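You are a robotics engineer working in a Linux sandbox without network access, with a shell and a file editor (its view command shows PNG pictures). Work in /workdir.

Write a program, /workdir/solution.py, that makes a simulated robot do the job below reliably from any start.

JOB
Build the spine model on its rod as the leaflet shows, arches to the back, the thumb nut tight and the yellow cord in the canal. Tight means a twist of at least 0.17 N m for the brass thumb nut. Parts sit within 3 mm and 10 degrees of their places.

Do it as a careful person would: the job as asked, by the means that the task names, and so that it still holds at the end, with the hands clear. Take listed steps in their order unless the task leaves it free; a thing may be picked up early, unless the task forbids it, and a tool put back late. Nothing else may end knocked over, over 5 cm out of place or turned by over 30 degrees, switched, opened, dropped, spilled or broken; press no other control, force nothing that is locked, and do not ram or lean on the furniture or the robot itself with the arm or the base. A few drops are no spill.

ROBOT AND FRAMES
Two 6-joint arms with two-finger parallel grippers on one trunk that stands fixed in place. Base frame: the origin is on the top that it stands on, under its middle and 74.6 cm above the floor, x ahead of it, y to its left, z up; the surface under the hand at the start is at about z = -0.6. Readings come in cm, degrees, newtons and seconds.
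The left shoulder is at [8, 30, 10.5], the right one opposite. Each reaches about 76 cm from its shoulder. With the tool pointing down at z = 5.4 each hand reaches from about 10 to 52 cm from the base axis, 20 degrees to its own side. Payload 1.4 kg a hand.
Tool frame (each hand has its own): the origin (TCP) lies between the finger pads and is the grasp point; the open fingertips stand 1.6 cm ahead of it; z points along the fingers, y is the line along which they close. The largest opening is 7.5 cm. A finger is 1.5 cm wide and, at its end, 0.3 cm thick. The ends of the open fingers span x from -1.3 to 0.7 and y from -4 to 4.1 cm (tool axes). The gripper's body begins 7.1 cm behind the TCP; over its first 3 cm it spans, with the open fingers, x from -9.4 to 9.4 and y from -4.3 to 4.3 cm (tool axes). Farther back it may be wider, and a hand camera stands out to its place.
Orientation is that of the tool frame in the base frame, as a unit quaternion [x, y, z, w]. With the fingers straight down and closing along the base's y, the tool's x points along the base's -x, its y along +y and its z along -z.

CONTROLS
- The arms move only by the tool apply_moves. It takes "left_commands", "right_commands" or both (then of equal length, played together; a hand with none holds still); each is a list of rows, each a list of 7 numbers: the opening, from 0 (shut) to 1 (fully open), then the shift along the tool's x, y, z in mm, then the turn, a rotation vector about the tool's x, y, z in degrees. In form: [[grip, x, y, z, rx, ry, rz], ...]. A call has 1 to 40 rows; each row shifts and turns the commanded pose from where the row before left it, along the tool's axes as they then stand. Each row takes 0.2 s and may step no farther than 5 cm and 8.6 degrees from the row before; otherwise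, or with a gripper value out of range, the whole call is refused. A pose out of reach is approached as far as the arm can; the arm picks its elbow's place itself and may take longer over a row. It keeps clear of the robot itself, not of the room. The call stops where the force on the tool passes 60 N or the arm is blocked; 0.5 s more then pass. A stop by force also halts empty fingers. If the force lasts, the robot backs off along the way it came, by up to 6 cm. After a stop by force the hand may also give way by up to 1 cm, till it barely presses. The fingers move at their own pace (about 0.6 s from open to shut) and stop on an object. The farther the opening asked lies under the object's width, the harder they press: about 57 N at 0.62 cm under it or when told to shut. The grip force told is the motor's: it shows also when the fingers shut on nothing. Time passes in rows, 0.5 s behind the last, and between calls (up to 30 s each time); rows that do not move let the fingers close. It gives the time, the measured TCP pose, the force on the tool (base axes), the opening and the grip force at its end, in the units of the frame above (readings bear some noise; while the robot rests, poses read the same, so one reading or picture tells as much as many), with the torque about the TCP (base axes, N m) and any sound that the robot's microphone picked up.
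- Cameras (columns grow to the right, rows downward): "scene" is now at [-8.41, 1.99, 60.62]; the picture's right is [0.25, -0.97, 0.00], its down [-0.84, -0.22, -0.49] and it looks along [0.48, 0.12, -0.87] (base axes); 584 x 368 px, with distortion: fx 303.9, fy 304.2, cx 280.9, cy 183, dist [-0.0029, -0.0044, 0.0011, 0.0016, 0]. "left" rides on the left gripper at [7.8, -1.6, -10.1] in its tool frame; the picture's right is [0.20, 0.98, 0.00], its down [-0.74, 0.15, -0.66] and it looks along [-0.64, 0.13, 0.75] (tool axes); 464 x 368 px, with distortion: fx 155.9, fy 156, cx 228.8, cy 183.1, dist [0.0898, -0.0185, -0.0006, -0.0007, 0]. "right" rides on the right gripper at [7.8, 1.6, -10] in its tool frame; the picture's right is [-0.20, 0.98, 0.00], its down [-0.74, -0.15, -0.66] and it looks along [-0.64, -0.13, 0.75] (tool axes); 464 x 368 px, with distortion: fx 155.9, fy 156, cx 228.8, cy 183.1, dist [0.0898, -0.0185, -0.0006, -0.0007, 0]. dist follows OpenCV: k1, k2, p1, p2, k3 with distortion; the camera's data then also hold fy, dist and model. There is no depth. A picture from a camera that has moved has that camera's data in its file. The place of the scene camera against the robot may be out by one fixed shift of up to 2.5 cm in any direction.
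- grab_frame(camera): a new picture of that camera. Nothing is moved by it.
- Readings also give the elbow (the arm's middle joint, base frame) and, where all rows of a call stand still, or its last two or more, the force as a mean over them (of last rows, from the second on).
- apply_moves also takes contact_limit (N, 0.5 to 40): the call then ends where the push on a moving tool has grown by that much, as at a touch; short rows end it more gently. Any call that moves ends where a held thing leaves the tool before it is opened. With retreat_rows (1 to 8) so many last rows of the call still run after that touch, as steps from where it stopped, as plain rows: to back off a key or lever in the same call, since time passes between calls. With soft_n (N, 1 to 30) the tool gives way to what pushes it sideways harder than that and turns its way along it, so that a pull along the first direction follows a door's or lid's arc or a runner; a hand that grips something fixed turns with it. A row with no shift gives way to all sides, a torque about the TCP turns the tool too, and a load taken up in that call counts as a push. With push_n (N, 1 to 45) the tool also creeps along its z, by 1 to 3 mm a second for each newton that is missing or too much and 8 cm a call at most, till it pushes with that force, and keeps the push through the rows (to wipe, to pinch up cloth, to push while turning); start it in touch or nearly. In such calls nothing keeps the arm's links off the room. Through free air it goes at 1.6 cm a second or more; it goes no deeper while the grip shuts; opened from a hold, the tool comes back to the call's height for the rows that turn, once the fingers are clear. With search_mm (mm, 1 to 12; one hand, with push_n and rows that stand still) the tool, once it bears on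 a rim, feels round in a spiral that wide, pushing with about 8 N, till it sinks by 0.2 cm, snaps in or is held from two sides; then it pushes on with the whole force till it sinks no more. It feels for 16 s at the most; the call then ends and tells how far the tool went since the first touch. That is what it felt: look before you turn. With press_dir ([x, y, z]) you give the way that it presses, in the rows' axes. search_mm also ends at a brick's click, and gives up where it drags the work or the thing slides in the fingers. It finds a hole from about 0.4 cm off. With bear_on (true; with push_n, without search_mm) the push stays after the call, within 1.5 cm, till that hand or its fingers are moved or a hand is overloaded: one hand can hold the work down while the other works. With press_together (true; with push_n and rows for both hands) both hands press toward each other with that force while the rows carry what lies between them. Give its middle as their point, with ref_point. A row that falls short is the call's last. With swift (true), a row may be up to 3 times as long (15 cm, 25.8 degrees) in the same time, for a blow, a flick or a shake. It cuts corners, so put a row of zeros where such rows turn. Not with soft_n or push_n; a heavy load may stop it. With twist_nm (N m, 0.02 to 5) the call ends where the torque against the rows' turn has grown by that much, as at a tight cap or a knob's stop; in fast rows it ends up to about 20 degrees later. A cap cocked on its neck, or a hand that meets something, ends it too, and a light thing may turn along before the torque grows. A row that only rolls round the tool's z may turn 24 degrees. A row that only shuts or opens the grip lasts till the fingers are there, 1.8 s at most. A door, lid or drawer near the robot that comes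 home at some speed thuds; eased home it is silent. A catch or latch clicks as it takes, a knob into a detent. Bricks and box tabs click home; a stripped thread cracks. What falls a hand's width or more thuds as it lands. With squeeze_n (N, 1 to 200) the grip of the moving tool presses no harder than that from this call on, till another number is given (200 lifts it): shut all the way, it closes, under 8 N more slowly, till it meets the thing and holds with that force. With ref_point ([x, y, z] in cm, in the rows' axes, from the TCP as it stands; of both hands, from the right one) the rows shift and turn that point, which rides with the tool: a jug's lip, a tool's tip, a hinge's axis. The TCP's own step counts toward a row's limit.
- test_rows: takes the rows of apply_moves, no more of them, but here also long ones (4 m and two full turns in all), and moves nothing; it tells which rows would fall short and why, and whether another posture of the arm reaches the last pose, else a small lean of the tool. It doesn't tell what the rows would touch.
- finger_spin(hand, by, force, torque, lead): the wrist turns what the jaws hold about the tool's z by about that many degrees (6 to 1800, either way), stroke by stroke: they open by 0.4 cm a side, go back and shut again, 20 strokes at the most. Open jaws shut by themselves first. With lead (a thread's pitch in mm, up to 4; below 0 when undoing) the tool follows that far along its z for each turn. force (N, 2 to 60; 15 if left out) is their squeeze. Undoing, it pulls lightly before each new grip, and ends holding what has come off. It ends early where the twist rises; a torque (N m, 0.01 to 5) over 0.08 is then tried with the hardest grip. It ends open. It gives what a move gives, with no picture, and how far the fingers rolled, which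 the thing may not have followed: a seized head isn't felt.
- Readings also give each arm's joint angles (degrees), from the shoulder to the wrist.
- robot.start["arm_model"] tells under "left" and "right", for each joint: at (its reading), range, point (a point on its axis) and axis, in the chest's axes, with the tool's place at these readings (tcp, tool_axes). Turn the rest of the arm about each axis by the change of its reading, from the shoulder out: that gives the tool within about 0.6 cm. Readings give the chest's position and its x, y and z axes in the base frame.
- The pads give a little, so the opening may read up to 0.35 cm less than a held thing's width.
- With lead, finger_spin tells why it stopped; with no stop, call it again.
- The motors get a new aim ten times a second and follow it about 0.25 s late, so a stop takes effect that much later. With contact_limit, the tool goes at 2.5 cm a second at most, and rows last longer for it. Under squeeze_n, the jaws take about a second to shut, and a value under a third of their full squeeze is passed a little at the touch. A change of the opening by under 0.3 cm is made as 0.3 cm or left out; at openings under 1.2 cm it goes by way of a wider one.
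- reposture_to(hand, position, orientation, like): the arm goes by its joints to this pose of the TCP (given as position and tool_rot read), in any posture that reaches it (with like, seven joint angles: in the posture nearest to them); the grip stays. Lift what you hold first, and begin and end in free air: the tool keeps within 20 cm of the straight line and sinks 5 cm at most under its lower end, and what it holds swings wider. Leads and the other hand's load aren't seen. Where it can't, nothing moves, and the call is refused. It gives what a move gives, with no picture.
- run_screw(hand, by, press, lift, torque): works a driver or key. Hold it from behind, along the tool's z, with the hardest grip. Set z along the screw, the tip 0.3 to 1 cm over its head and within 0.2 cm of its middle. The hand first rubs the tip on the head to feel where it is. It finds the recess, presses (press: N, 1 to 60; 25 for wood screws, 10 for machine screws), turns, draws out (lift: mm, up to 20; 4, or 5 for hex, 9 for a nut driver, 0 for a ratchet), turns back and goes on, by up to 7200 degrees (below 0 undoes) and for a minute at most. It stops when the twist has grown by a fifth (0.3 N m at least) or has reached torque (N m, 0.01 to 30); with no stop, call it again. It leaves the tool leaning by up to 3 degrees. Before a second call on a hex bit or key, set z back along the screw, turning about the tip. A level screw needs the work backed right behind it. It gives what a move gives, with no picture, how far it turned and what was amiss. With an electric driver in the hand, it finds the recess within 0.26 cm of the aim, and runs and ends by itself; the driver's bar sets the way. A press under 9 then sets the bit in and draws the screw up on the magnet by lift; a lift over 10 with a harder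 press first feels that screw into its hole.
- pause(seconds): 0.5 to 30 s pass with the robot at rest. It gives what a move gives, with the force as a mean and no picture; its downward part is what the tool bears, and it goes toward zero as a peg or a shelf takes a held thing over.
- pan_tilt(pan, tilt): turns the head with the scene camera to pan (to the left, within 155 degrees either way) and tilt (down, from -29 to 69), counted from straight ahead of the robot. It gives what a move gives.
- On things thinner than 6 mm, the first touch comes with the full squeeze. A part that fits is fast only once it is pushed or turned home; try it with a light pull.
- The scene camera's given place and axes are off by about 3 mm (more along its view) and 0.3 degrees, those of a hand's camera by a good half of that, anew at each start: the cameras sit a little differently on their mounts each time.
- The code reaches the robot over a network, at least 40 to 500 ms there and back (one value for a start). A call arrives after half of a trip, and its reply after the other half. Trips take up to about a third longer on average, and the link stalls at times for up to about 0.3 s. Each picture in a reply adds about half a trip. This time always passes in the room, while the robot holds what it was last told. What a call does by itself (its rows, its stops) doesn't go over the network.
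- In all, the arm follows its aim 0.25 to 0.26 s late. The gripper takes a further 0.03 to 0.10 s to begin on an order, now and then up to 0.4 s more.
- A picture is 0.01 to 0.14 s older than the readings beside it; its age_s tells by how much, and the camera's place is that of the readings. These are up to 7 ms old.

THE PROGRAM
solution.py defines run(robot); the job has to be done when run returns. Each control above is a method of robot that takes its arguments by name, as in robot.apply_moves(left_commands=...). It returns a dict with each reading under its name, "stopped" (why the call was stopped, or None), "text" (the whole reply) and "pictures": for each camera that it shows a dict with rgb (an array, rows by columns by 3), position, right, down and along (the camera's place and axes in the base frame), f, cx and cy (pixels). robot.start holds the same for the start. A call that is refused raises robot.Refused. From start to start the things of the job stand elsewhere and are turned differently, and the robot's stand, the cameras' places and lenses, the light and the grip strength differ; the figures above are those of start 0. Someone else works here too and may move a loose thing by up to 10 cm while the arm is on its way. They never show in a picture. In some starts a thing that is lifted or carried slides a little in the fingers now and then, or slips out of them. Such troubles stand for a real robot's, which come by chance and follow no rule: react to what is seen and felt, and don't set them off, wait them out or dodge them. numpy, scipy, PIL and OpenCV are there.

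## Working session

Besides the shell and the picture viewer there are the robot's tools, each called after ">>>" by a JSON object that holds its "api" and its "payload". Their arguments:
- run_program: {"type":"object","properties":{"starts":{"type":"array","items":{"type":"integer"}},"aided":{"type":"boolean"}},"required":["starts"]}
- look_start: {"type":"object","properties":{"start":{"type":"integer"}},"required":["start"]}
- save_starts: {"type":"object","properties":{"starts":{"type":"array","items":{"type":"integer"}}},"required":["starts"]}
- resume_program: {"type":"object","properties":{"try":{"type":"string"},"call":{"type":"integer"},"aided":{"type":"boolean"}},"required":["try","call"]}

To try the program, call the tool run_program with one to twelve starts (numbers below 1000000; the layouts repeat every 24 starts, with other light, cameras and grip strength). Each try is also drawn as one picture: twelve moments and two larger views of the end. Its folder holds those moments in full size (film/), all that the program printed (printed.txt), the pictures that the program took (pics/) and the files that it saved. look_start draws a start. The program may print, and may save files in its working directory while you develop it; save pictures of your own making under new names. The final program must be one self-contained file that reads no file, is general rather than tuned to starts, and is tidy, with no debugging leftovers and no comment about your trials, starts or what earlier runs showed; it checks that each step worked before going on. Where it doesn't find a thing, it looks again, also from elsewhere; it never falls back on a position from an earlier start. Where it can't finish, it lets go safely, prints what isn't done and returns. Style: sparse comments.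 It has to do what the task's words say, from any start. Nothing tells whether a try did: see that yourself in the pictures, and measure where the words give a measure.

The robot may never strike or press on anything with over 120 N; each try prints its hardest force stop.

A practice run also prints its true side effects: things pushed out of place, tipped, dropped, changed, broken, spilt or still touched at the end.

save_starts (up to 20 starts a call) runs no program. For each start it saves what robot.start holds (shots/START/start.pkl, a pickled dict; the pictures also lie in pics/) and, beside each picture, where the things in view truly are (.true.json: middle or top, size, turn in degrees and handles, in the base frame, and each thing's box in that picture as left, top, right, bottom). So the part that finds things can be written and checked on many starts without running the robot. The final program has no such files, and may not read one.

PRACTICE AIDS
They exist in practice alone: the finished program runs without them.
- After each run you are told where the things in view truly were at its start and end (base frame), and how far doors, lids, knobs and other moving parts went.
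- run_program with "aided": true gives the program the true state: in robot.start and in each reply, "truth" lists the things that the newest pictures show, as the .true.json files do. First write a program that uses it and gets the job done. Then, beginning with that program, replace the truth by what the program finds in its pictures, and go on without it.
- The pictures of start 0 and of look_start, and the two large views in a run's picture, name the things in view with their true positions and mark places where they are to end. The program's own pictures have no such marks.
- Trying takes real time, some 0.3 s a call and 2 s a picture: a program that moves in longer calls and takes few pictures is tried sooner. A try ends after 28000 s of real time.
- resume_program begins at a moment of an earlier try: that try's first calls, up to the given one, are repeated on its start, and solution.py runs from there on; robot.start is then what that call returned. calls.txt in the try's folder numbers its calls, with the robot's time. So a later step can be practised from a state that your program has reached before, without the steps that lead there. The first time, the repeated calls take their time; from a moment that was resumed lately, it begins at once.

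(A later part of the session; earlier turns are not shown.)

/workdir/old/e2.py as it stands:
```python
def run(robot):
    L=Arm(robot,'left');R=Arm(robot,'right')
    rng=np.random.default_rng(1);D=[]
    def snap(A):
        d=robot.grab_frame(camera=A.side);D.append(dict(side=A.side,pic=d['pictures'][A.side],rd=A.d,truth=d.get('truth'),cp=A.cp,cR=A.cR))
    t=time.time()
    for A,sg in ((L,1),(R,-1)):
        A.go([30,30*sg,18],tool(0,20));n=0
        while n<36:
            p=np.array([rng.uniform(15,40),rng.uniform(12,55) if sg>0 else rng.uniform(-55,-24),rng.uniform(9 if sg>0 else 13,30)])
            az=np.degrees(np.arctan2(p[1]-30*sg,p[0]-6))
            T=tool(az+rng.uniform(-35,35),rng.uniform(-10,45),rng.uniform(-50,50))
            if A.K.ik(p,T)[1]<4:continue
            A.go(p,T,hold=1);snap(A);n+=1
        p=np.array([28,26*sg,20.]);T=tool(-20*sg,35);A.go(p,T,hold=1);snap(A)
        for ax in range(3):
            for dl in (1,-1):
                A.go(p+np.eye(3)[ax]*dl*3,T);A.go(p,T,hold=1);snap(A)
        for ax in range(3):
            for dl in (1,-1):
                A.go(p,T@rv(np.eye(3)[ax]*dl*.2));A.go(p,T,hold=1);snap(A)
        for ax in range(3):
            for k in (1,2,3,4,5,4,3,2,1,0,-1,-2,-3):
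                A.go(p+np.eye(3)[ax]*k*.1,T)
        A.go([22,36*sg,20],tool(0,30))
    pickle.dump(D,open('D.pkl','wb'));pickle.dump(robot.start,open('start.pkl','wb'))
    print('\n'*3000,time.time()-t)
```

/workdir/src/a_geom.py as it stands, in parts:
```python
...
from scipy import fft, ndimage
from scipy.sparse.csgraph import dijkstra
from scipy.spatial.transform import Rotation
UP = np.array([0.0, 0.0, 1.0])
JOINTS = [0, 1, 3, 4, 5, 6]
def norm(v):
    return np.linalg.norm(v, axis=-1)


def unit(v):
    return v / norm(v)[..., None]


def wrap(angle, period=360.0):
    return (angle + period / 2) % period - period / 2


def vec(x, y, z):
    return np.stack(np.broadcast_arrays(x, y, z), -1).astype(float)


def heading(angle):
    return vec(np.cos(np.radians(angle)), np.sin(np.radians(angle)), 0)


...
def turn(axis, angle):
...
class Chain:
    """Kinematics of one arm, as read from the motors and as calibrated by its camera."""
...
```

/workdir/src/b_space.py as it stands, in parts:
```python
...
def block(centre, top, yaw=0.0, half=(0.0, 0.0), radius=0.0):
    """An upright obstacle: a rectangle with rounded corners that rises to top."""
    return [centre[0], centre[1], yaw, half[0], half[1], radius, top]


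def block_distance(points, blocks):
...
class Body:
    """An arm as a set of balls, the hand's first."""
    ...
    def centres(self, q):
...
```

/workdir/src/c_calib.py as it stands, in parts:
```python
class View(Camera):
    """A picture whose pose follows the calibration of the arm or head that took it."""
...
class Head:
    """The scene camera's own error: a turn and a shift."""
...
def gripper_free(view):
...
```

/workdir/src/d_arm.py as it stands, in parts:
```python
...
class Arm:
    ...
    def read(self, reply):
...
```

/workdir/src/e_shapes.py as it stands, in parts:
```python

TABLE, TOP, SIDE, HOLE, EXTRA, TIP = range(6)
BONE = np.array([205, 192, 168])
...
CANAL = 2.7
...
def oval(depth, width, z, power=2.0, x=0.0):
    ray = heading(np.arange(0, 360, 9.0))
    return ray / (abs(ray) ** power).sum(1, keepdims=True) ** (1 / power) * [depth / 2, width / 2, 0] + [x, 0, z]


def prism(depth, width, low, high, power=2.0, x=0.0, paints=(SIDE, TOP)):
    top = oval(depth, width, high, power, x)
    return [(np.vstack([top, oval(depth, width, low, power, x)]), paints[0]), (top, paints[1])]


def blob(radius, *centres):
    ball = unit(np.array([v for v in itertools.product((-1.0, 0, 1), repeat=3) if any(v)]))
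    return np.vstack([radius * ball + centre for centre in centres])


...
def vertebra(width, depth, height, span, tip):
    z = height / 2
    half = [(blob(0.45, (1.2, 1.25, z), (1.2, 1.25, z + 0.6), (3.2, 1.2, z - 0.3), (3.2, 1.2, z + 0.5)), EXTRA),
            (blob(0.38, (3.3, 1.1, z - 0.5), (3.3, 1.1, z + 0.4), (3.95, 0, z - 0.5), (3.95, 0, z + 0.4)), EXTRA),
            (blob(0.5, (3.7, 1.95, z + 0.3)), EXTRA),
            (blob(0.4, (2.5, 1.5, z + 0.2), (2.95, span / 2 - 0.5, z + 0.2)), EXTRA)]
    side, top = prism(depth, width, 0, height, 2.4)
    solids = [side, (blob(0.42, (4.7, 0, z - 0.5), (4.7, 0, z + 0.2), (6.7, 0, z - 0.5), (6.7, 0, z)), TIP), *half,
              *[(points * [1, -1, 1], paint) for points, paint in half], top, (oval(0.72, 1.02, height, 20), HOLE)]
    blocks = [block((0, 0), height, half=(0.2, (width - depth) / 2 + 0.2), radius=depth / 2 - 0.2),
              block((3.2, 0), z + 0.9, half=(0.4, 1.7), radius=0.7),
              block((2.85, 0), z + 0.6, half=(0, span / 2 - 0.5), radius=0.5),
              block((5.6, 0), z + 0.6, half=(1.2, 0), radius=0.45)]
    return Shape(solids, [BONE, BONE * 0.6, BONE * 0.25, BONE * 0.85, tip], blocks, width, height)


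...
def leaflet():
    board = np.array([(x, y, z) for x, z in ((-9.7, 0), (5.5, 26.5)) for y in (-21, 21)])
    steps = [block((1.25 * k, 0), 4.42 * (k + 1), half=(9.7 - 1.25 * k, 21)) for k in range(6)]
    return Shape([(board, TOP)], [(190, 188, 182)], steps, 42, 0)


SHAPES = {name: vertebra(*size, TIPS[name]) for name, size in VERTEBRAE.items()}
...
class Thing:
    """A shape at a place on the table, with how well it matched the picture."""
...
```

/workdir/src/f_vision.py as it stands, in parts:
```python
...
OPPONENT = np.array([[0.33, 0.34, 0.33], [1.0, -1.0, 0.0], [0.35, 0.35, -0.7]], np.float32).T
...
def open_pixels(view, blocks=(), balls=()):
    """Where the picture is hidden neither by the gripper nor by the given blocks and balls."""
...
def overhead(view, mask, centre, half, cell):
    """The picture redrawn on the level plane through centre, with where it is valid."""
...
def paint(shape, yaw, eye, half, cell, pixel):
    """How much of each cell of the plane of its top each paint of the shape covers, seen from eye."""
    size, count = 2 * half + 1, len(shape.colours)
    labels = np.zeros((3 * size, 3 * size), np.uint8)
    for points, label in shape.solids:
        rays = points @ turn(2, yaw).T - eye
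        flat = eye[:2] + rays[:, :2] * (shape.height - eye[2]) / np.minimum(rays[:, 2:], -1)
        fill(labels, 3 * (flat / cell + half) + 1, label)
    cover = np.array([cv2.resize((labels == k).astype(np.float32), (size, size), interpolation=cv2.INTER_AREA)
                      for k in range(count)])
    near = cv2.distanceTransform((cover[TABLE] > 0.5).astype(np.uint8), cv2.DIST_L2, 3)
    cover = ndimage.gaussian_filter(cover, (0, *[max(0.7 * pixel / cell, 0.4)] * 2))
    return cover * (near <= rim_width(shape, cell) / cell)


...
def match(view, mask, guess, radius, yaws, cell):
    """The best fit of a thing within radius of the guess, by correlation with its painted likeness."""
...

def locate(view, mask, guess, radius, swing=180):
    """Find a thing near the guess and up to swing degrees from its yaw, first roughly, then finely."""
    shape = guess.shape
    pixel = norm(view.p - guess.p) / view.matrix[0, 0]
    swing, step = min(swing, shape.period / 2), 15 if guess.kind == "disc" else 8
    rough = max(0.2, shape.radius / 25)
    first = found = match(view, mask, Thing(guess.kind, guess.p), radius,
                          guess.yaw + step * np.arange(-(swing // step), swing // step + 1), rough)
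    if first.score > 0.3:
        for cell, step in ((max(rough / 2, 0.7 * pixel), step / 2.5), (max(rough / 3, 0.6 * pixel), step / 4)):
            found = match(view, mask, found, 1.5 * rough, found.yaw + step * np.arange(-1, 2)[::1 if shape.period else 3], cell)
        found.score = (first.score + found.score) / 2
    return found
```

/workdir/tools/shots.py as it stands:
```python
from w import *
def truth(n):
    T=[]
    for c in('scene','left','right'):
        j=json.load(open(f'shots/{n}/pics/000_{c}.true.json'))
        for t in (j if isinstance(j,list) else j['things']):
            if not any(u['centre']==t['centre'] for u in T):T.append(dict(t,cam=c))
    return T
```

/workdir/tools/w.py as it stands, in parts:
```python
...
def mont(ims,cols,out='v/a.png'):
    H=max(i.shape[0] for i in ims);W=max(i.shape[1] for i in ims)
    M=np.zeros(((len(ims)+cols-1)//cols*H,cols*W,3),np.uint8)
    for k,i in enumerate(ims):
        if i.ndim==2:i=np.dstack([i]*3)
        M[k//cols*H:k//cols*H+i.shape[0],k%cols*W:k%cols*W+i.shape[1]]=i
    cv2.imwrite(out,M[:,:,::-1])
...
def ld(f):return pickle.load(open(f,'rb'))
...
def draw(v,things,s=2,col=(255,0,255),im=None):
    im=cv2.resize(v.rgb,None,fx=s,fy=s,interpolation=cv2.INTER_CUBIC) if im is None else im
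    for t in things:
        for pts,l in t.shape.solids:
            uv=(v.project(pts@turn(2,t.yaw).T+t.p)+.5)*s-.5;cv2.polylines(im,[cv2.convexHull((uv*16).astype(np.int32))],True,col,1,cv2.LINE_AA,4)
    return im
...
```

View /workdir/v/a.png

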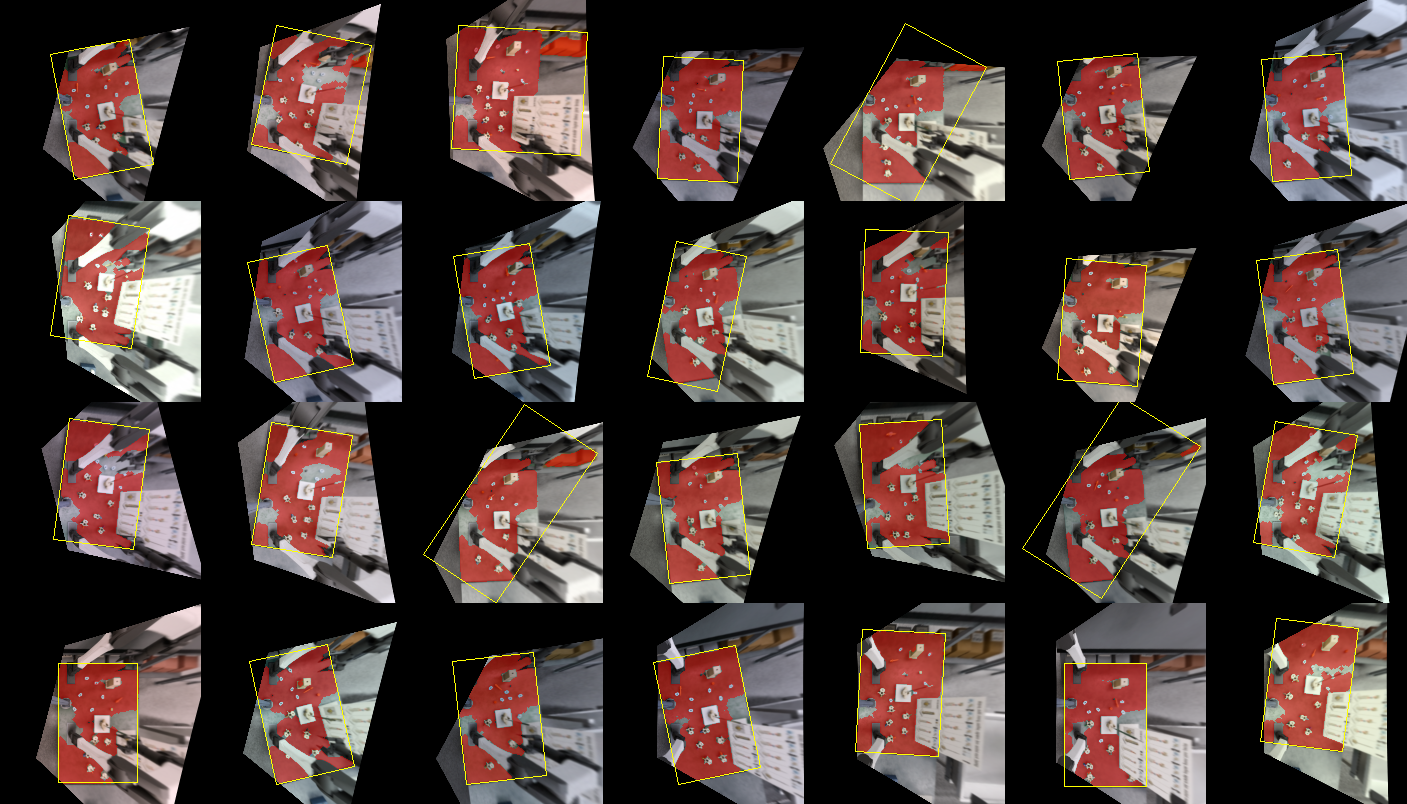

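```bash
cd /workdir && sed -i 's/^from scipy.sparse.csgraph import dijkstra/from scipy.optimize import linear_sum_assignment/' src/a_geom.py && cat > src/g_world.py <<'E'


STOCK = {"stand": 1, "leaflet": 1, "holder": 1, "vertebra": 6, "cord": 1, "disc": 6, "nut": 1, "collar": 1}
FIXTURES = ("stand", "leaflet", "holder")
TABLE_SIZE = np.array([80, 120])


def family(kind):
    return "vertebra" if kind in TIPS else kind


def table_pose(view):
    """The middle and the yaw of the rectangle that covers most of the green top."""
    image, valid, points = overhead(view, gripper_free(view), vec(35, 0, 0), 100, 1.0)
    green, points = np.log(image[valid > 0] + 10) @ [-0.6, 1, -0.4], points[valid > 0]
    level = 0.4 * np.median(green[norm(points - [25, 0, 0]) < 20]) + 0.6 * np.percentile(green, 30)
    fits = []
    for yaw in np.arange(-45, 45, 1.5):
        cells = np.histogram2d(*(points[green > level] @ turn(2, yaw)).T[:2], np.arange(-120.5, 121))[0]
        covered = cv2.GaussianBlur(cv2.blur(cells, (TABLE_SIZE[::-1] + 1).tolist()), (0, 0), 2)
        fits.append((covered.max(), yaw, np.unravel_index(covered.argmax(), covered.shape)))
    _, yaw, (x, y) = max(fits)
    return turn(2, yaw) @ vec(x - 120, y - 120, 0), yaw


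def hue(colour):
    tint = np.log(np.maximum(colour, 0) + 25)
    return unit(tint - tint.mean(-1, keepdims=True) + 1e-6)


class World:
    """What is known to lie on the table."""

    def __init__(self, view):
        self.middle, self.yaw = table_pose(view)
        self.things = []

    def all(self, kind):
        return [t for t in self.things if kind in (t.kind, family(t.kind))]

    def missing(self):
        return [kind for kind, count in STOCK.items() if len(self.all(kind)) < count]

    def inset(self, points):
        """How far inside the table's edge the points lie."""
        return (TABLE_SIZE / 2 - abs((points - self.middle) @ turn(2, self.yaw))[..., :2]).min(-1)

    def blocks(self, *skip):
        return [b for t in self.things if t not in skip for b in t.blocks()]

    def obstacles(self, *skip):
        left = heading(self.yaw + 90)
        return self.blocks(*skip) + [block(self.middle - 112 * left, 99, self.yaw, (99, 50)),
                                     block(self.middle + 120 * left, 15, self.yaw, (99, 50))]

    def mask(self, view, *skip):
        return open_pixels(view, self.blocks(*skip) + view.robot[0], view.robot[1])

    def seeds(self, view, mask, kind):
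        """The places on the table that stand out most in the thing's own colour."""
        shape, cell = SHAPES[kind], 0.5
        image, valid, points = overhead(view, mask, self.middle + shape.height * UP, 150, cell)
        rays = view.p - points
        valid = (valid > 0) & (self.inset(points) > 1) & (unit(rays)[..., 2] > 0.35) & (norm(rays) < 0.45 * view.matrix[0, 0])
        if not valid.any():
            return []
        table = np.median(image[valid], 0)
        image[~valid] = table
        ground = table if kind in FIXTURES else cv2.medianBlur(image.astype(np.uint8), 31)
        likeness = ((image - ground) @ OPPONENT) @ unit((shape.colours[TOP] - (90, 125, 100)) @ OPPONENT)
        likeness = cv2.GaussianBlur(likeness, (0, 0), min(0.25 * shape.width, 4) / cell + 0.5) * valid
        peaks = (likeness == ndimage.maximum_filter(likeness, int(shape.radius / cell) + 5)) & (likeness > 8)
        return points[peaks][np.argsort(-likeness[peaks])[:2 * STOCK[kind] + 4]] * [1, 1, 0]

    def search(self, views):
        """Look for the missing things in these pictures."""
        for kind in self.missing():
            found = []
            for view in views:
                mask = self.mask(view)
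                radius = {"stand": 8, "leaflet": 20, "cord": 4}.get(kind, 0.6 * SHAPES[kind].width)
                swing = 32 if kind in ("stand", "leaflet") else 180
                found += [locate(view, mask, Thing(kind, p, self.yaw), radius, swing) for p in self.seeds(view, mask, kind)]
            for thing in sorted(found, key=lambda t: -t.score):
                apart = not self.things or block_distance(thing.p, self.blocks()) > 0.3
                if DEBUG and apart:print('   ',kind,thing.p[:2],round(thing.score,2),'' if kind in self.missing() else 'extra') if kind in self.missing() and thing.score<.6 or kind not in self.missing() and thing.score>.45 else 0
                if kind in self.missing() and thing.score > 0.5 and apart:
                    self.things.append(thing)
        self.name_vertebrae()

    def name_vertebrae(self):
        bones = self.all("vertebra")
        if bones:
            tips = np.array([t.colours[TIP] * BONE / np.maximum(t.colours[EXTRA] + t.colours[TOP], 20) * 1.85 for t in bones])
            for i, k in zip(*linear_sum_assignment(-hue(tips) @ hue(np.array(list(TIPS.values()))).T)):
                bones[i].kind = list(TIPS)[k]
DEBUG=True
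E
cat > tools/tsurvey.py <<'E'
import sys;sys.path.insert(0,'tools')
from shots import *
def frame(ch):
    base=ch.base;f=[block((0, 0), 3.5, radius=5.8), block((-1, 0), 45.0, radius=2.5)]
    for foot in (base, base * [1, -1, 1]):f+=[block(foot, 12.0, radius=5), block(foot, 2.3, half=(3.8, 10.2), radius=0.3)]
    return f
def go(name,views,st,qs,T):
    C={s:Chain(st,s) for s in('left','right')};balls=np.vstack([np.c_[Body(C[s],7.5).centres(qs[s]),Body(C[s],7.5).radii] for s in C])
    for v in views:v.robot=frame(C['left']),balls
    t0=time.time();W=World(views[0]);print(name);W.search(views);dt=time.time()-t0;out=[]
    E=[]
    for t in filter(None,map(thing,T)):
        c=[u for u in W.all(family(t.kind)) if norm(u.p-t.p)<6]
        if not c:out.append(f'MISS {t.kind} {t.p[:2]}');continue
        u=min(c,key=lambda u:norm(u.p-t.p));dy=wrap(u.yaw-t.yaw,t.shape.period or 1);E.append(u.p-t.p)
        if u.kind!=t.kind:out.append(f'NAME {t.kind}->{u.kind}')
        if abs(dy)>(10 if t.kind not in FIXTURES else 3):out.append(f'yaw {t.kind} {dy:.0f}')
    print('  ',round(dt,1),'s',W.missing(),np.median(E,0)[:2],abs(E-np.median(E,0)).max().round(1),out)
    return draw(views[0],W.things,1.2)
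ims=[];H=Head();H.cal[5]=.6
for n in map(int,sys.argv[1:]):
    if n<24:
        st=ld(f'shots/{n}/start.pkl');ims.append(go(n,[View(st['pictures']['scene'],H)],st,{s:np.array(st[s+'_joint angles'])[JOINTS] for s in('left','right')},truth(n)))
    else:
        D=ld(f'runs/018_start{n}/D.pkl');st=ld(f'runs/018_start{n}/start.pkl');ims.append(go(n,[View(D[3]['pic'],H)],st,dict(left=D[0]['q'],right=D[1]['q']),D[3]['truth']))
mont(ims[:4],2)
E
python3 tools/tsurvey.py 24 26 28 38
```

```text
24
    stand [67.47 43.59] 0.54 extra
    stand [ 43.64 -31.03] 0.48 extra
    stand [68.02  1.72] 0.47 extra
    leaflet [71.16 37.1 ] 0.5 
    holder [45.49 32.83] 0.51 extra
    holder [34.12 50.88] 0.5 extra
    holder [47.75 48.44] 0.5 extra
    vertebra [31.67 39.41] 0.75 extra
    vertebra [ 60.34 -16.7 ] 0.74 extra
    vertebra [49.92 36.5 ] 0.74 extra
    vertebra [ 8.13 -9.11] 0.72 extra
    vertebra [10.84 43.18] 0.62 extra
    vertebra [ 10.6  -42.47] 0.62 extra
    vertebra [58.63 20.52] 0.57 extra
    vertebra [74.36  7.8 ] 0.52 extra
    vertebra [ 73.27 -21.73] 0.5 extra
    vertebra [ 75.75 -11.18] 0.47 extra
    cord [ 44.2  -19.91] 0.51 extra
    cord [28.92 41.82] 0.49 extra
    cord [50.57 38.53] 0.48 extra
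    disc [ 13.46 -44.05] 0.57 
    disc [23.73  7.66] 0.53 extra
    disc [13.63 45.42] 0.51 extra
    disc [ 8.39 54.5 ] 0.47 extra
    nut [28.8  41.42] 0.54 extra
    nut [32.22 43.21] 0.5 extra
    collar [29.31 40.35] 0.51 extra
   2.5 s [] [2.22 0.68] 1.7 ['MISS disc [20.5  6.4]', 'MISS red [46.83 34.82]', 'MISS disc [49.1 -5.6]', 'NAME orange->red', 'NAME yellow->orange', 'MISS disc [21.1 -4.6]', 'NAME green->blue', 'MISS disc [ 38.6 -13. ]', 'MISS blue [29.68 37.51]', 'MISS collar [ 30.4 -28. ]']
26
    stand [51.37 18.33] 0.58 extra
    stand [-3.65  8.04] 0.51 extra
    leaflet [56.29 16.94] 0.37 
    leaflet [36.13 58.1 ] 0.35 
    leaflet [ 22.48 -14.4 ] 0.29 
    leaflet [-11.57  -3.86] 0.24 
    leaflet [ 63.49 -73.75] 0.13 
    holder [54.94  0.02] 0.51 extra
    holder [43.48 -1.17] 0.47 extra
    vertebra [18.9 35.1] 0.74 extra
    vertebra [ 44.26 -10.24] 0.74 extra
    vertebra [ 58.33 -47.8 ] 0.73 extra
    vertebra [47.74 -1.01] 0.63 extra
    vertebra [  9.66 -42.95] 0.63 extra
    vertebra [59.66 39.44] 0.61 extra
    vertebra [48.59 36.61] 0.57 extra
    vertebra [10.46 44.2 ] 0.56 extra
    vertebra [-6.47 10.77] 0.55 extra
    vertebra [70.16 -1.61] 0.55 extra
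    cord [  9.21 -50.79] 0.56 extra
    cord [13.48 43.14] 0.49 extra
    disc [46.18 35.84] 0.59 
    disc [49.23 -3.37] 0.59 
    disc [ 12.89 -43.92] 0.57 
    disc [63.21 -1.66] 0.54 extra
    disc [  8.98 -51.4 ] 0.54 extra
    disc [66.08 10.14] 0.53 extra
    disc [12.96 44.21] 0.51 extra
    disc [61.41 39.36] 0.49 extra
    nut [47.49  0.01] 0.58 extra
    nut [24.89 33.59] 0.57 extra
    collar [55.99  0.35] 0.59 extra
    collar [15.39 33.59] 0.51 extra
   2.6 s ['leaflet'] [ 1.27 -0.22] 0.7 ['MISS disc [ 54.2 -19.7]', 'MISS disc [  8.7 -49.5]', 'MISS yellow [17.79 34.58]', 'MISS disc [20.4 -2.9]', 'MISS green [20.11  4.13]', 'MISS disc [ 30.  -53.1]', 'MISS collar [ 35.8 -27.5]']
28
    stand [54.03 47.08] 0.55 extra
    leaflet [58.   40.99] 0.49 
    leaflet [62.17 42.22] 0.42 
    leaflet [40.82 76.52] 0.27 
    leaflet [ 3.25 44.8 ] 0.24 
    leaflet [ 4.08 32.26] 0.23 
    leaflet [55.99 -3.16] 0.23 
    holder [56.88 27.02] 0.49 extra
    vertebra [39.44 43.41] 0.72 extra
    vertebra [18.7  70.45] 0.71 extra
    vertebra [48.51 33.45] 0.69 extra
    vertebra [49.07 24.19] 0.67 extra
    vertebra [16.44 46.87] 0.62 extra
    vertebra [ 4.98 53.64] 0.58 extra
    vertebra [67.26 40.8 ] 0.57 extra
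    vertebra [52.92 63.61] 0.55 extra
    vertebra [63.95 21.08] 0.55 extra
    vertebra [71.22 29.69] 0.45 extra
    cord [64.22 39.38] 0.49 
    cord [ 8.24 53.89] 0.46 
    cord [40.33  5.08] 0.46 
    cord [41.34 43.46] 0.44 
    cord [17.22 45.61] 0.28 
    cord [20.71 71.94] 0.28 
    disc [72.11 30.02] 0.6 
    disc [49.79 30.29] 0.57 extra
    disc [18.3  20.93] 0.54 extra
    disc [50.01 58.11] 0.53 extra
    disc [13.45 43.87] 0.5 extra
    disc [ 6.88 57.2 ] 0.46 extra
    nut [46.57  2.19] 0.62 extra
    nut [40.  50.5] 0.48 extra
    nut [71.24 34.26] 0.48 extra
    collar [56.36 37.1 ] 0.61 extra
    collar [39.92 50.44] 0.56 extra
   2.6 s ['leaflet', 'cord'] [1.47 0.61] 1.4 ['MISS disc [28.6 36. ]', 'MISS red [36.95 41.7 ]', 'MISS disc [13.4 -0.6]', 'MISS orange [15.04 45.14]', 'MISS disc [16.9  8.3]', 'MISS yellow [17.17 67.96]', 'MISS disc [49.8  8.6]', 'NAME green->blue', 'yaw green -174', 'MISS disc [25.9  6. ]', 'MISS blue [57.1  69.26]', 'MISS disc [49.  -1.5]', 'MISS collar [41.4 -4. ]', 'MISS cord [43.77  1.69]']
38
    stand [58.78 12.29] 0.61 extra
    stand [0.2  9.05] 0.56 extra
    stand [ 56.73 -59.42] 0.5 extra
    leaflet [63.58 12.6 ] 0.51 
    holder [ 19.71 -22.7 ] 0.45 extra
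    vertebra [19.93 19.02] 0.65 extra
    vertebra [34.59 29.08] 0.65 extra
    vertebra [ 21.   -26.52] 0.64 extra
    vertebra [ 11.03 -42.2 ] 0.61 extra
    vertebra [ 75.72 -34.35] 0.49 extra
    vertebra [71.26 -9.79] 0.45 extra
    cord [  7.96 -53.69] 0.52 extra
    cord [ 14.12 -43.4 ] 0.46 extra
    disc [ 13.79 -44.34] 0.5 
    disc [  7.74 -54.53] 0.48 
    disc [ 42.17 -27.78] 0.32 
    disc [ 28.96 -63.98] 0.28 
    disc [ 34.9 -64. ] 0.27 
    disc [ 25.39 -56.78] 0.27 
    disc [-6.98 12.2 ] 0.25 
    disc [64.02 -9.75] 0.24 
    disc [ 39.15 -38.91] 0.24 
    disc [ 72.89 -14.53] 0.19 
    disc [ 78.1  -34.93] 0.08 
    nut [ 25.15 -22.34] 0.7 extra
    nut [12.92 -9.55] 0.62 extra
    nut [17.89 24.79] 0.56 extra
    collar [16.2 34.9] 0.6 extra
    collar [ 20.4  -23.32] 0.59 extra
    collar [17.02 19.82] 0.59 extra
    collar [ 16.39 -34.42] 0.58 extra
   2.5 s ['disc'] [ 2.73 -0.74] 1.4 ['MISS red [16.94 -6.55]', 'MISS disc [ 57.9 -26.3]', 'MISS orange [ 19.06 -26.04]', 'MISS disc [ 30.7 -40.5]', 'MISS yellow [18.21 18.15]', 'MISS disc [ 53.1 -14.8]', 'NAME green->blue', 'MISS disc [ 38.7 -34.9]', 'MISS blue [32.61 28.11]', 'MISS disc [ 29.7 -56.9]']
```

View /workdir/v/a.png

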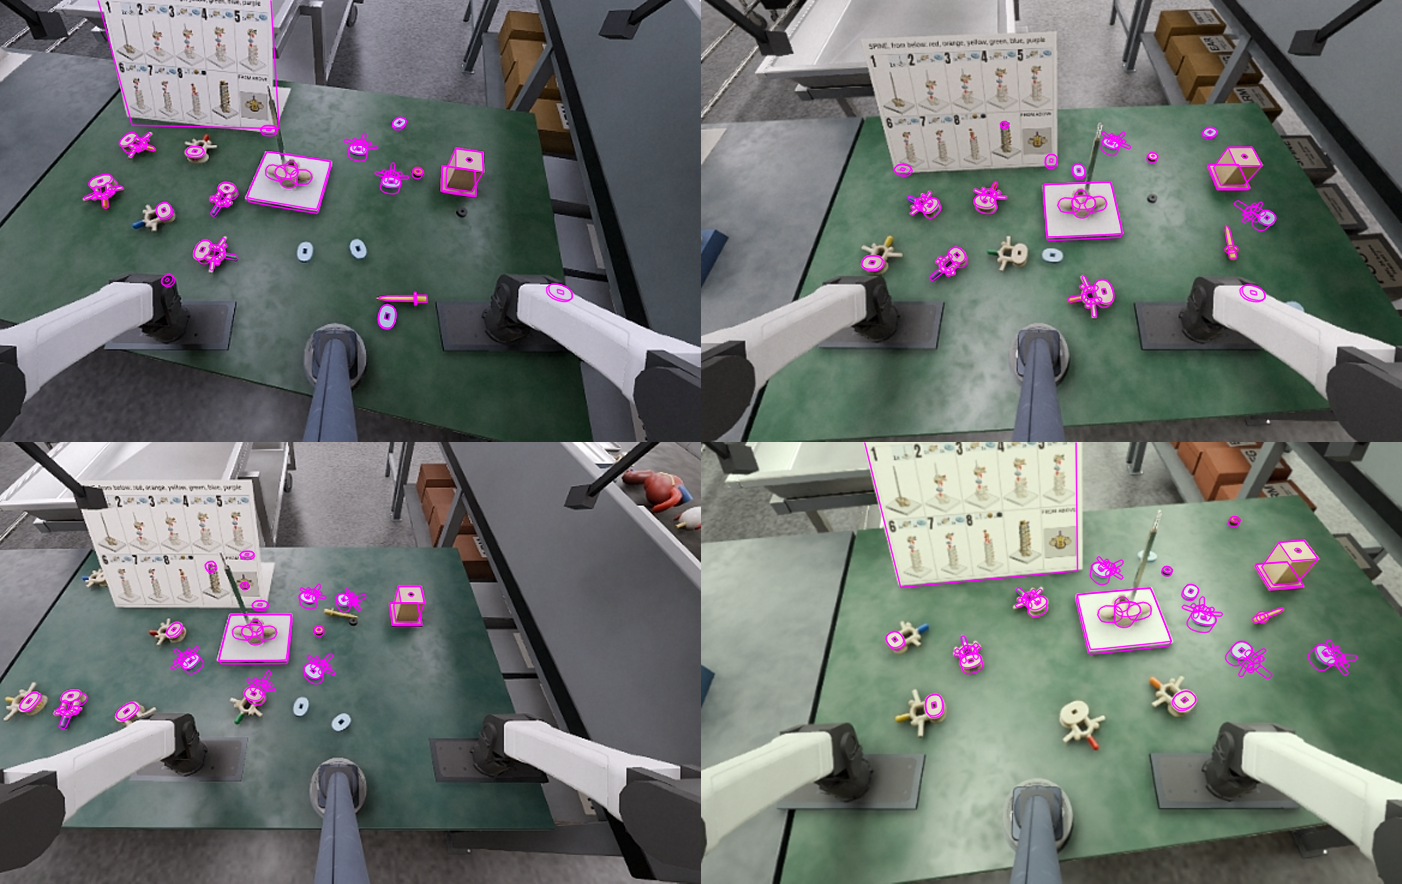

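```bash
cd /workdir && cat > /tmp/t3.py <<'E'
import sys;sys.path.insert(0,'tools')
from shots import *
ims=[];H=Head();H.cal[5]=.6
for n,sh in ((24,(2.2,.7)),(26,(1.3,-.2)),(38,(2.7,-.7))):
    D=ld(f'runs/018_start{n}/D.pkl');v=View(D[3]['pic'],H);m=gripper_free(v)
    for t in filter(None,map(thing,D[3]['truth'])):
        if t.kind in ('red','yellow','green'):
            g=Thing('vertebra',t.p+vec(*sh,0),t.yaw);a=match(v,m,g,3,np.arange(0,360,8),.28);b=locate(v,m,g,3)
            print(n,t.kind,round(a.score,2),round(2*b.score-a.score,2),round(wrap(b.yaw-t.yaw)),b.colours.round().astype(int).tolist())
            im=overhead(v,m,b.p+UP*2.45,100,.08)[0].astype(np.uint8);cov=paint(b.shape,b.yaw,v.p-b.p,100,.08,.24)
            ims+=[im,np.einsum('kyx,kc->yxc',cov,b.colours).clip(0,255).astype(np.uint8)]
mont(ims,6)
E
python3 /tmp/t3.py | tr -d ','
```

```text
24 red 0.72 0.76 0 [[78 83 73] [216 204 201] [127 114 104] [60 46 34] [162 152 145] [154 64 54]]
24 yellow 0.7 0.84 1 [[71 80 71] [222 213 211] [55 43 28] [55 43 35] [157 145 134] [155 124 39]]
24 green 0.74 0.86 1 [[70 81 76] [212 202 199] [44 35 23] [40 29 22] [169 157 149] [51 104 73]]
26 red 0.75 0.8 0 [[87 98 79] [216 205 191] [120 108 91] [63 52 35] [165 155 136] [161 82 58]]
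26 yellow 0.69 0.78 1 [[86 99 82] [215 205 191] [102 93 72] [63 52 36] [166 154 136] [183 162 79]]
26 green 0.72 0.8 -1 [[89 105 90] [212 203 189] [107 97 74] [78 65 51] [179 165 146] [75 118 89]]
38 red 0.61 0.78 0 [[118 129 105] [239 240 211] [149 140 106] [101 91 59] [204 202 172] [188 85 63]]
38 yellow 0.59 0.72 -1 [[110 123 99] [231 231 202] [139 132 100] [89 81 53] [181 175 145] [178 159 81]]
38 green 0.62 0.72 -7 [[109 131 102] [233 233 203] [128 127 92] [119 110 74] [178 173 141] [140 181 138]]
```

View /workdir/v/a.png

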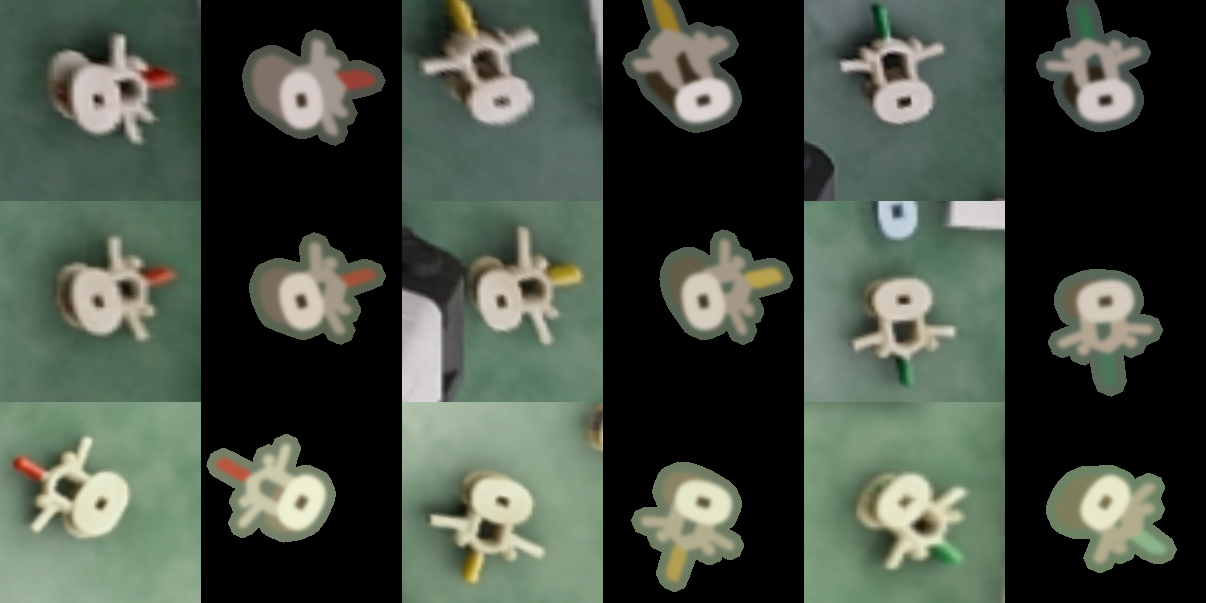

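```bash
cd /workdir && python3 - <<'E'
p='src/e_shapes.py';s=open(p).read()
a=s.index("    half = [(blob(0.45");b=s.index("    blocks = [block((0, 0), height, half=(0.2")
s=s[:a]+'''    half = [(0.42, 0.6, [(1.2, 1.25, 0.6), (3.2, 1.2, 0.5)]), (0.36, 0.9, [(3.3, 1.1, 0.4), (3.95, 0, 0.4)]),
            (0.45, 0.1, [(3.7, 1.95, 0.4)]), (0.38, 0.1, [(2.5, 1.5, 0.25), (2.95, span / 2 - 0.4, 0.25)])]
    arch = [(blob(r, *np.multiply(ridge, [1, y, 1]) + z * UP), drop) for r, drop, ridge in half for y in (-1, 1)]
    side, top = prism(depth, width, 0, height, 2.4)
    solids = [side, (oval(2, 2, 0.4, x=CANAL), SIDE), *[(np.vstack([p, p - drop * UP]), SIDE) for p, drop in arch],
              (blob(0.42, (4.7, 0, z - 0.3), (4.7, 0, z + 0.2), (6.7, 0, z - 0.3), (6.7, 0, z)), TIP),
              *[(p, EXTRA) for p, _ in arch], top, (oval(0.72, 1.02, height, 20), HOLE)]
'''+s[b:]
s=s.replace("[BONE, BONE * 0.6, BONE * 0.25, BONE * 0.85, tip]","[BONE, BONE * 0.45, BONE * 0.25, BONE * 0.92, tip]")
s=s.replace("TABLE, TOP, SIDE, HOLE, EXTRA, TIP = range(6)","TABLE, TOP, SIDE, HOLE, EXTRA, TIP, UNKNOWN = range(7)")
s=s.replace('''    board = np.array([(x, y, z) for x, z in ((-9.7, 0), (5.5, 26.5)) for y in (-21, 21)])
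''','''    def board(half, low, high):
        return np.array([(0.573 * z - 9.7, y, z) for z in (low, high) for y in (-half, half)])

''').replace("[(board, TOP)]","[(board(21, 0, 8), TOP), (board(19.5, 1.5, 12), UNKNOWN), (board(26, 7, 12), UNKNOWN)]")
open(p,'w').write(s)
p='src/f_vision.py';s=open(p).read()
s=s.replace("(cover[TABLE] > 0.5)","(cover[1:].sum(0) < 0.5)")
s=s.replace("max(0.7 * pixel / cell, 0.4)","max(0.6 * pixel / cell, 0.4)")
s=s.replace('''        found.score = (first.score + found.score) / 2
''','''        seen, known = ((c[TOP:TIP:3] - found.colours[TABLE]) @ OPPONENT for c in (found.colours, shape.colours))
        found.score = (first.score + found.score) / 2 * min(0.1 + unit(seen.ravel()) @ unit(known.ravel()), 1)
''')
open(p,'w').write(s)
p='src/g_world.py';s=open(p).read()
a=s.index("        for kind in self.missing():\n            found");b=s.index("        self.name_vertebrae()")
s=s[:a]+'''        for group in [*zip(FIXTURES), set(STOCK) - set(FIXTURES)]:
            found = []
            for view, kind in itertools.product(views, [kind for kind in self.missing() if kind in group]):
                mask = self.mask(view)
                radius = {"stand": 8, "leaflet": 20, "cord": 4}.get(kind, 0.6 * SHAPES[kind].width)
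                swing = 32 if kind in ("stand", "leaflet") else 180
                found += [locate(view, mask, Thing(kind, p, self.yaw), radius, swing) for p in self.seeds(view, mask, kind)]
            for thing in sorted(found, key=lambda t: -t.score):
                apart = not self.things or block_distance(thing.p, self.blocks()) > 0.3
                if DEBUG and apart:print('   ',thing.kind,thing.p[:2].round(),round(thing.score,2),'' if thing.kind in self.missing() else 'extra',end='') if thing.kind in self.missing() and .35<thing.score<.68 or thing.kind not in self.missing() and thing.score>.5 and thing.kind not in FIXTURES else 0
                if thing.kind in self.missing() and thing.score > 0.55 and apart:
                    self.things.append(thing)
'''+s[b:]
open(p,'w').write(s)
p='tools/tsurvey.py';s=open(p).read()
s=s.replace("block(foot, 12.0, radius=5)","block(foot, 15.0, radius=5.5)").replace("Body(C[s],7.5).radii]","1.2*Body(C[s],7.5).radii]").replace("print(name);","print(name,end='');").replace("print('  ',round(dt","print('\\n  ',round(dt")
open(p,'w').write(s)
E
python3 tools/tsurvey.py 24 26 28 38
```

```text
24    disc [39. 27.] 0.83 extra    disc [56. 57.] 0.8 extra    disc [41. 59.] 0.77 extra    disc [76. 16.] 0.56 extra    vertebra [10. 46.] 0.55     vertebra [ 73. -22.] 0.53     vertebra [74. 16.] 0.52     collar [20. 24.] 0.46     vertebra [ 4. 16.] 0.44     vertebra [ 75. -11.] 0.4     vertebra [14. 15.] 0.36 
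   2.4 s ['vertebra', 'collar'] [2.55 0.2 ] 2.1 ['MISS disc [20.5  6.4]', 'MISS disc [21.1 -4.6]', 'MISS green [20.13 26.95]', 'MISS blue [29.68 37.51]', 'MISS collar [ 30.4 -28. ]']
26    disc [20. 36.] 0.78 extra    collar [ 49. -30.] 0.56 extra    collar [16. 21.] 0.56 extra    vertebra [ 70. -12.] 0.55     vertebra [ 50. -30.] 0.51     vertebra [-6. 10.] 0.45     vertebra [23.  6.] 0.43     vertebra [ 30. -29.] 0.35 
   2.3 s ['vertebra', 'nut'] [ 1.18 -0.46] 0.9 ['NAME orange->yellow', 'MISS disc [  8.7 -49.5]', 'NAME yellow->green', 'MISS disc [20.4 -2.9]', 'MISS green [20.11  4.13]', 'MISS blue [32.25 25.24]', 'MISS purple [19.77 17.3 ]', 'MISS nut [ 49. -30.]']
28    vertebra [19. 70.] 0.64     vertebra [49. 22.] 0.64     collar [37. 46.] 0.62     vertebra [-3. 30.] 0.55     vertebra [ 37. -22.] 0.51     vertebra [12. 26.] 0.5 
   2.4 s ['vertebra', 'cord'] [1.99 0.68] 1.7 ['NAME red->purple', 'MISS disc [13.4 -0.6]', 'MISS disc [16.9  8.3]', 'MISS green [19.19 18.63]', 'MISS blue [57.1  69.26]', 'MISS purple [18.75 59.6 ]', 'MISS collar [41.4 -4. ]', 'MISS cord [43.77  1.69]']
38    nut [ 25. -22.] 0.69 extra    vertebra [ 21. -26.] 0.67     collar [17. 20.] 0.63 extra    collar [ 20. -23.] 0.6 extra    nut [ 13. -10.] 0.59 extra    disc [ 41. -36.] 0.56     vertebra [ 11. -45.] 0.55     disc [ 49. -35.] 0.5     vertebra [ 78. -14.] 0.48     disc [ 11. -48.] 0.44     disc [59. 35.] 0.38 
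   2.4 s ['vertebra', 'disc'] [ 2.37 -0.67] 7.7 ['yaw disc -69', 'MISS red [16.94 -6.55]', 'MISS disc [ 57.9 -26.3]']/workdir/src/f_vision.py:96: RuntimeWarning: divide by zero encountered in divide
  shown = count / support.sum((2, 3))[..., None]
/workdir/src/f_vision.py:97: RuntimeWarning: invalid value encountered in multiply
  score = shared / np.sqrt(abs(seen_power * model_power)) * np.clip(shown * 2.5 - 0.25, 0, shown ** 0.25)
```

View /workdir/v/a.png

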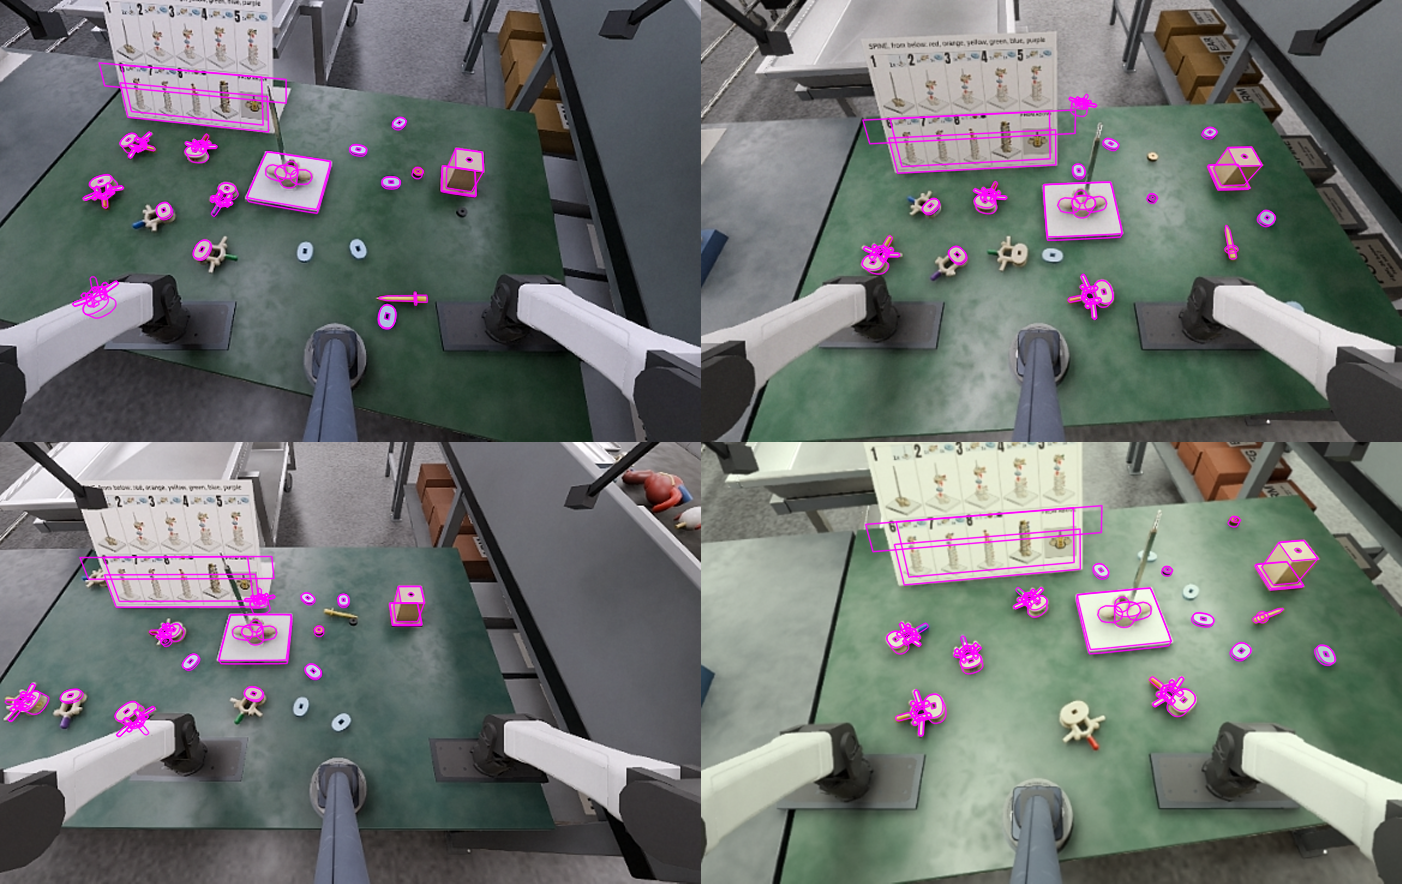

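```bash
cd /workdir && python3 - <<'E'
p='src/f_vision.py';s=open(p).read()
s=s.replace("shown = count / support.sum((2, 3))[..., None]","shown = count / (support.sum((2, 3))[..., None] + 1)")
a=s.index("        seen, known = ((c[TOP");b=s.index("    return found")
s=s[:a]+'''        seen, known = ((c[[TOP, EXTRA][:len(c) // 3]] - found.colours[TABLE]) @ OPPONENT
                       for c in (np.vstack([found.colours] * 1), shape.colours))
        found.score = (first.score + found.score) / 2 * contrast(found)
'''+s[b:]
s=s.replace('''        seen, known = ((c[[TOP, EXTRA][:len(c) // 3]] - found.colours[TABLE]) @ OPPONENT
                       for c in (np.vstack([found.colours] * 1), shape.colours))
''','')
s=s.replace('''def locate(''','''def contrast(thing):
    """1 where its upper faces stand out from the table as they should, less where they are faint."""
    seen, known = ((c[TOP:TIP:EXTRA - TOP] - thing.colours[TABLE]) @ OPPONENT for c in (thing.colours, thing.shape.colours))
    return np.clip(((seen * known).sum(1) + 100) / ((known * known).sum(1) + 200) * 2, 0, 1).min()


def locate(''')
open(p,'w').write(s)
p='src/g_world.py';s=open(p).read()
s=s.replace("key=lambda t: -t.score)","key=lambda t: -t.score * t.shape.radius ** 0.2)").replace("thing.score > 0.55","thing.score > 0.58").replace("[:2 * STOCK[kind] + 4]","[:3 * STOCK[kind] + 3]")
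open(p,'w').write(s)
p='tools/tsurvey.py';s=open(p).read()
s=s.replace("block((-1, 0), 45.0, radius=2.5)","block((-1, 0), 12.0, radius=3.5)").replace("return draw(views[0],W.things,1.2)","v=views[0];v.rgb=v.rgb.copy();v.rgb[W.mask(v,*[t for t in W.things if t.kind not in FIXTURES])==0,0]=150;return draw(v,W.things,1.2)")
open(p,'w').write(s)
E
python3 tools/tsurvey.py 24 26 28 38
```

```text
24    disc [56. 57.] 0.8 extra    disc [41. 59.] 0.77 extra    vertebra [10. 46.] 0.55 extra    vertebra [74. 16.] 0.52 extra    disc [76. 16.] 0.56 extra    disc [13. 46.] 0.55 extra    collar [20. 24.] 0.46 
   3.4 s ['collar'] [2.14 0.45] 1.8 ['MISS collar [ 30.4 -28. ]']
26    disc [ 52. -31.] 0.36 
   3.3 s ['disc', 'nut'] [ 1.13 -0.12] 0.8 ['MISS disc [  8.7 -49.5]', 'MISS nut [ 49. -30.]']
28    vertebra [19. 70.] 0.64     vertebra [49. 22.] 0.64     collar [37. 46.] 0.62 
   3.0 s ['cord'] [1.7  0.42] 2.0 ['NAME orange->yellow', 'NAME yellow->green', 'NAME green->blue', 'MISS blue [57.1  69.26]', 'MISS collar [41.4 -4. ]', 'MISS cord [43.77  1.69]']
38    vertebra [ 21. -26.] 0.67     vertebra [51. 30.] 0.59 extra    vertebra [ 11. -45.] 0.55 extra    collar [17. 20.] 0.63     collar [ 20. -23.] 0.6 extra    disc [ 11. -48.] 0.47     collar [ 56. -31.] 0.53 extra    disc [60. 35.] 0.41 
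   3.0 s ['disc'] [ 2.37 -0.36] 1.4 ['MISS disc [ 57.9 -26.3]', 'MISS collar [ 52.9 -30.1]']
```

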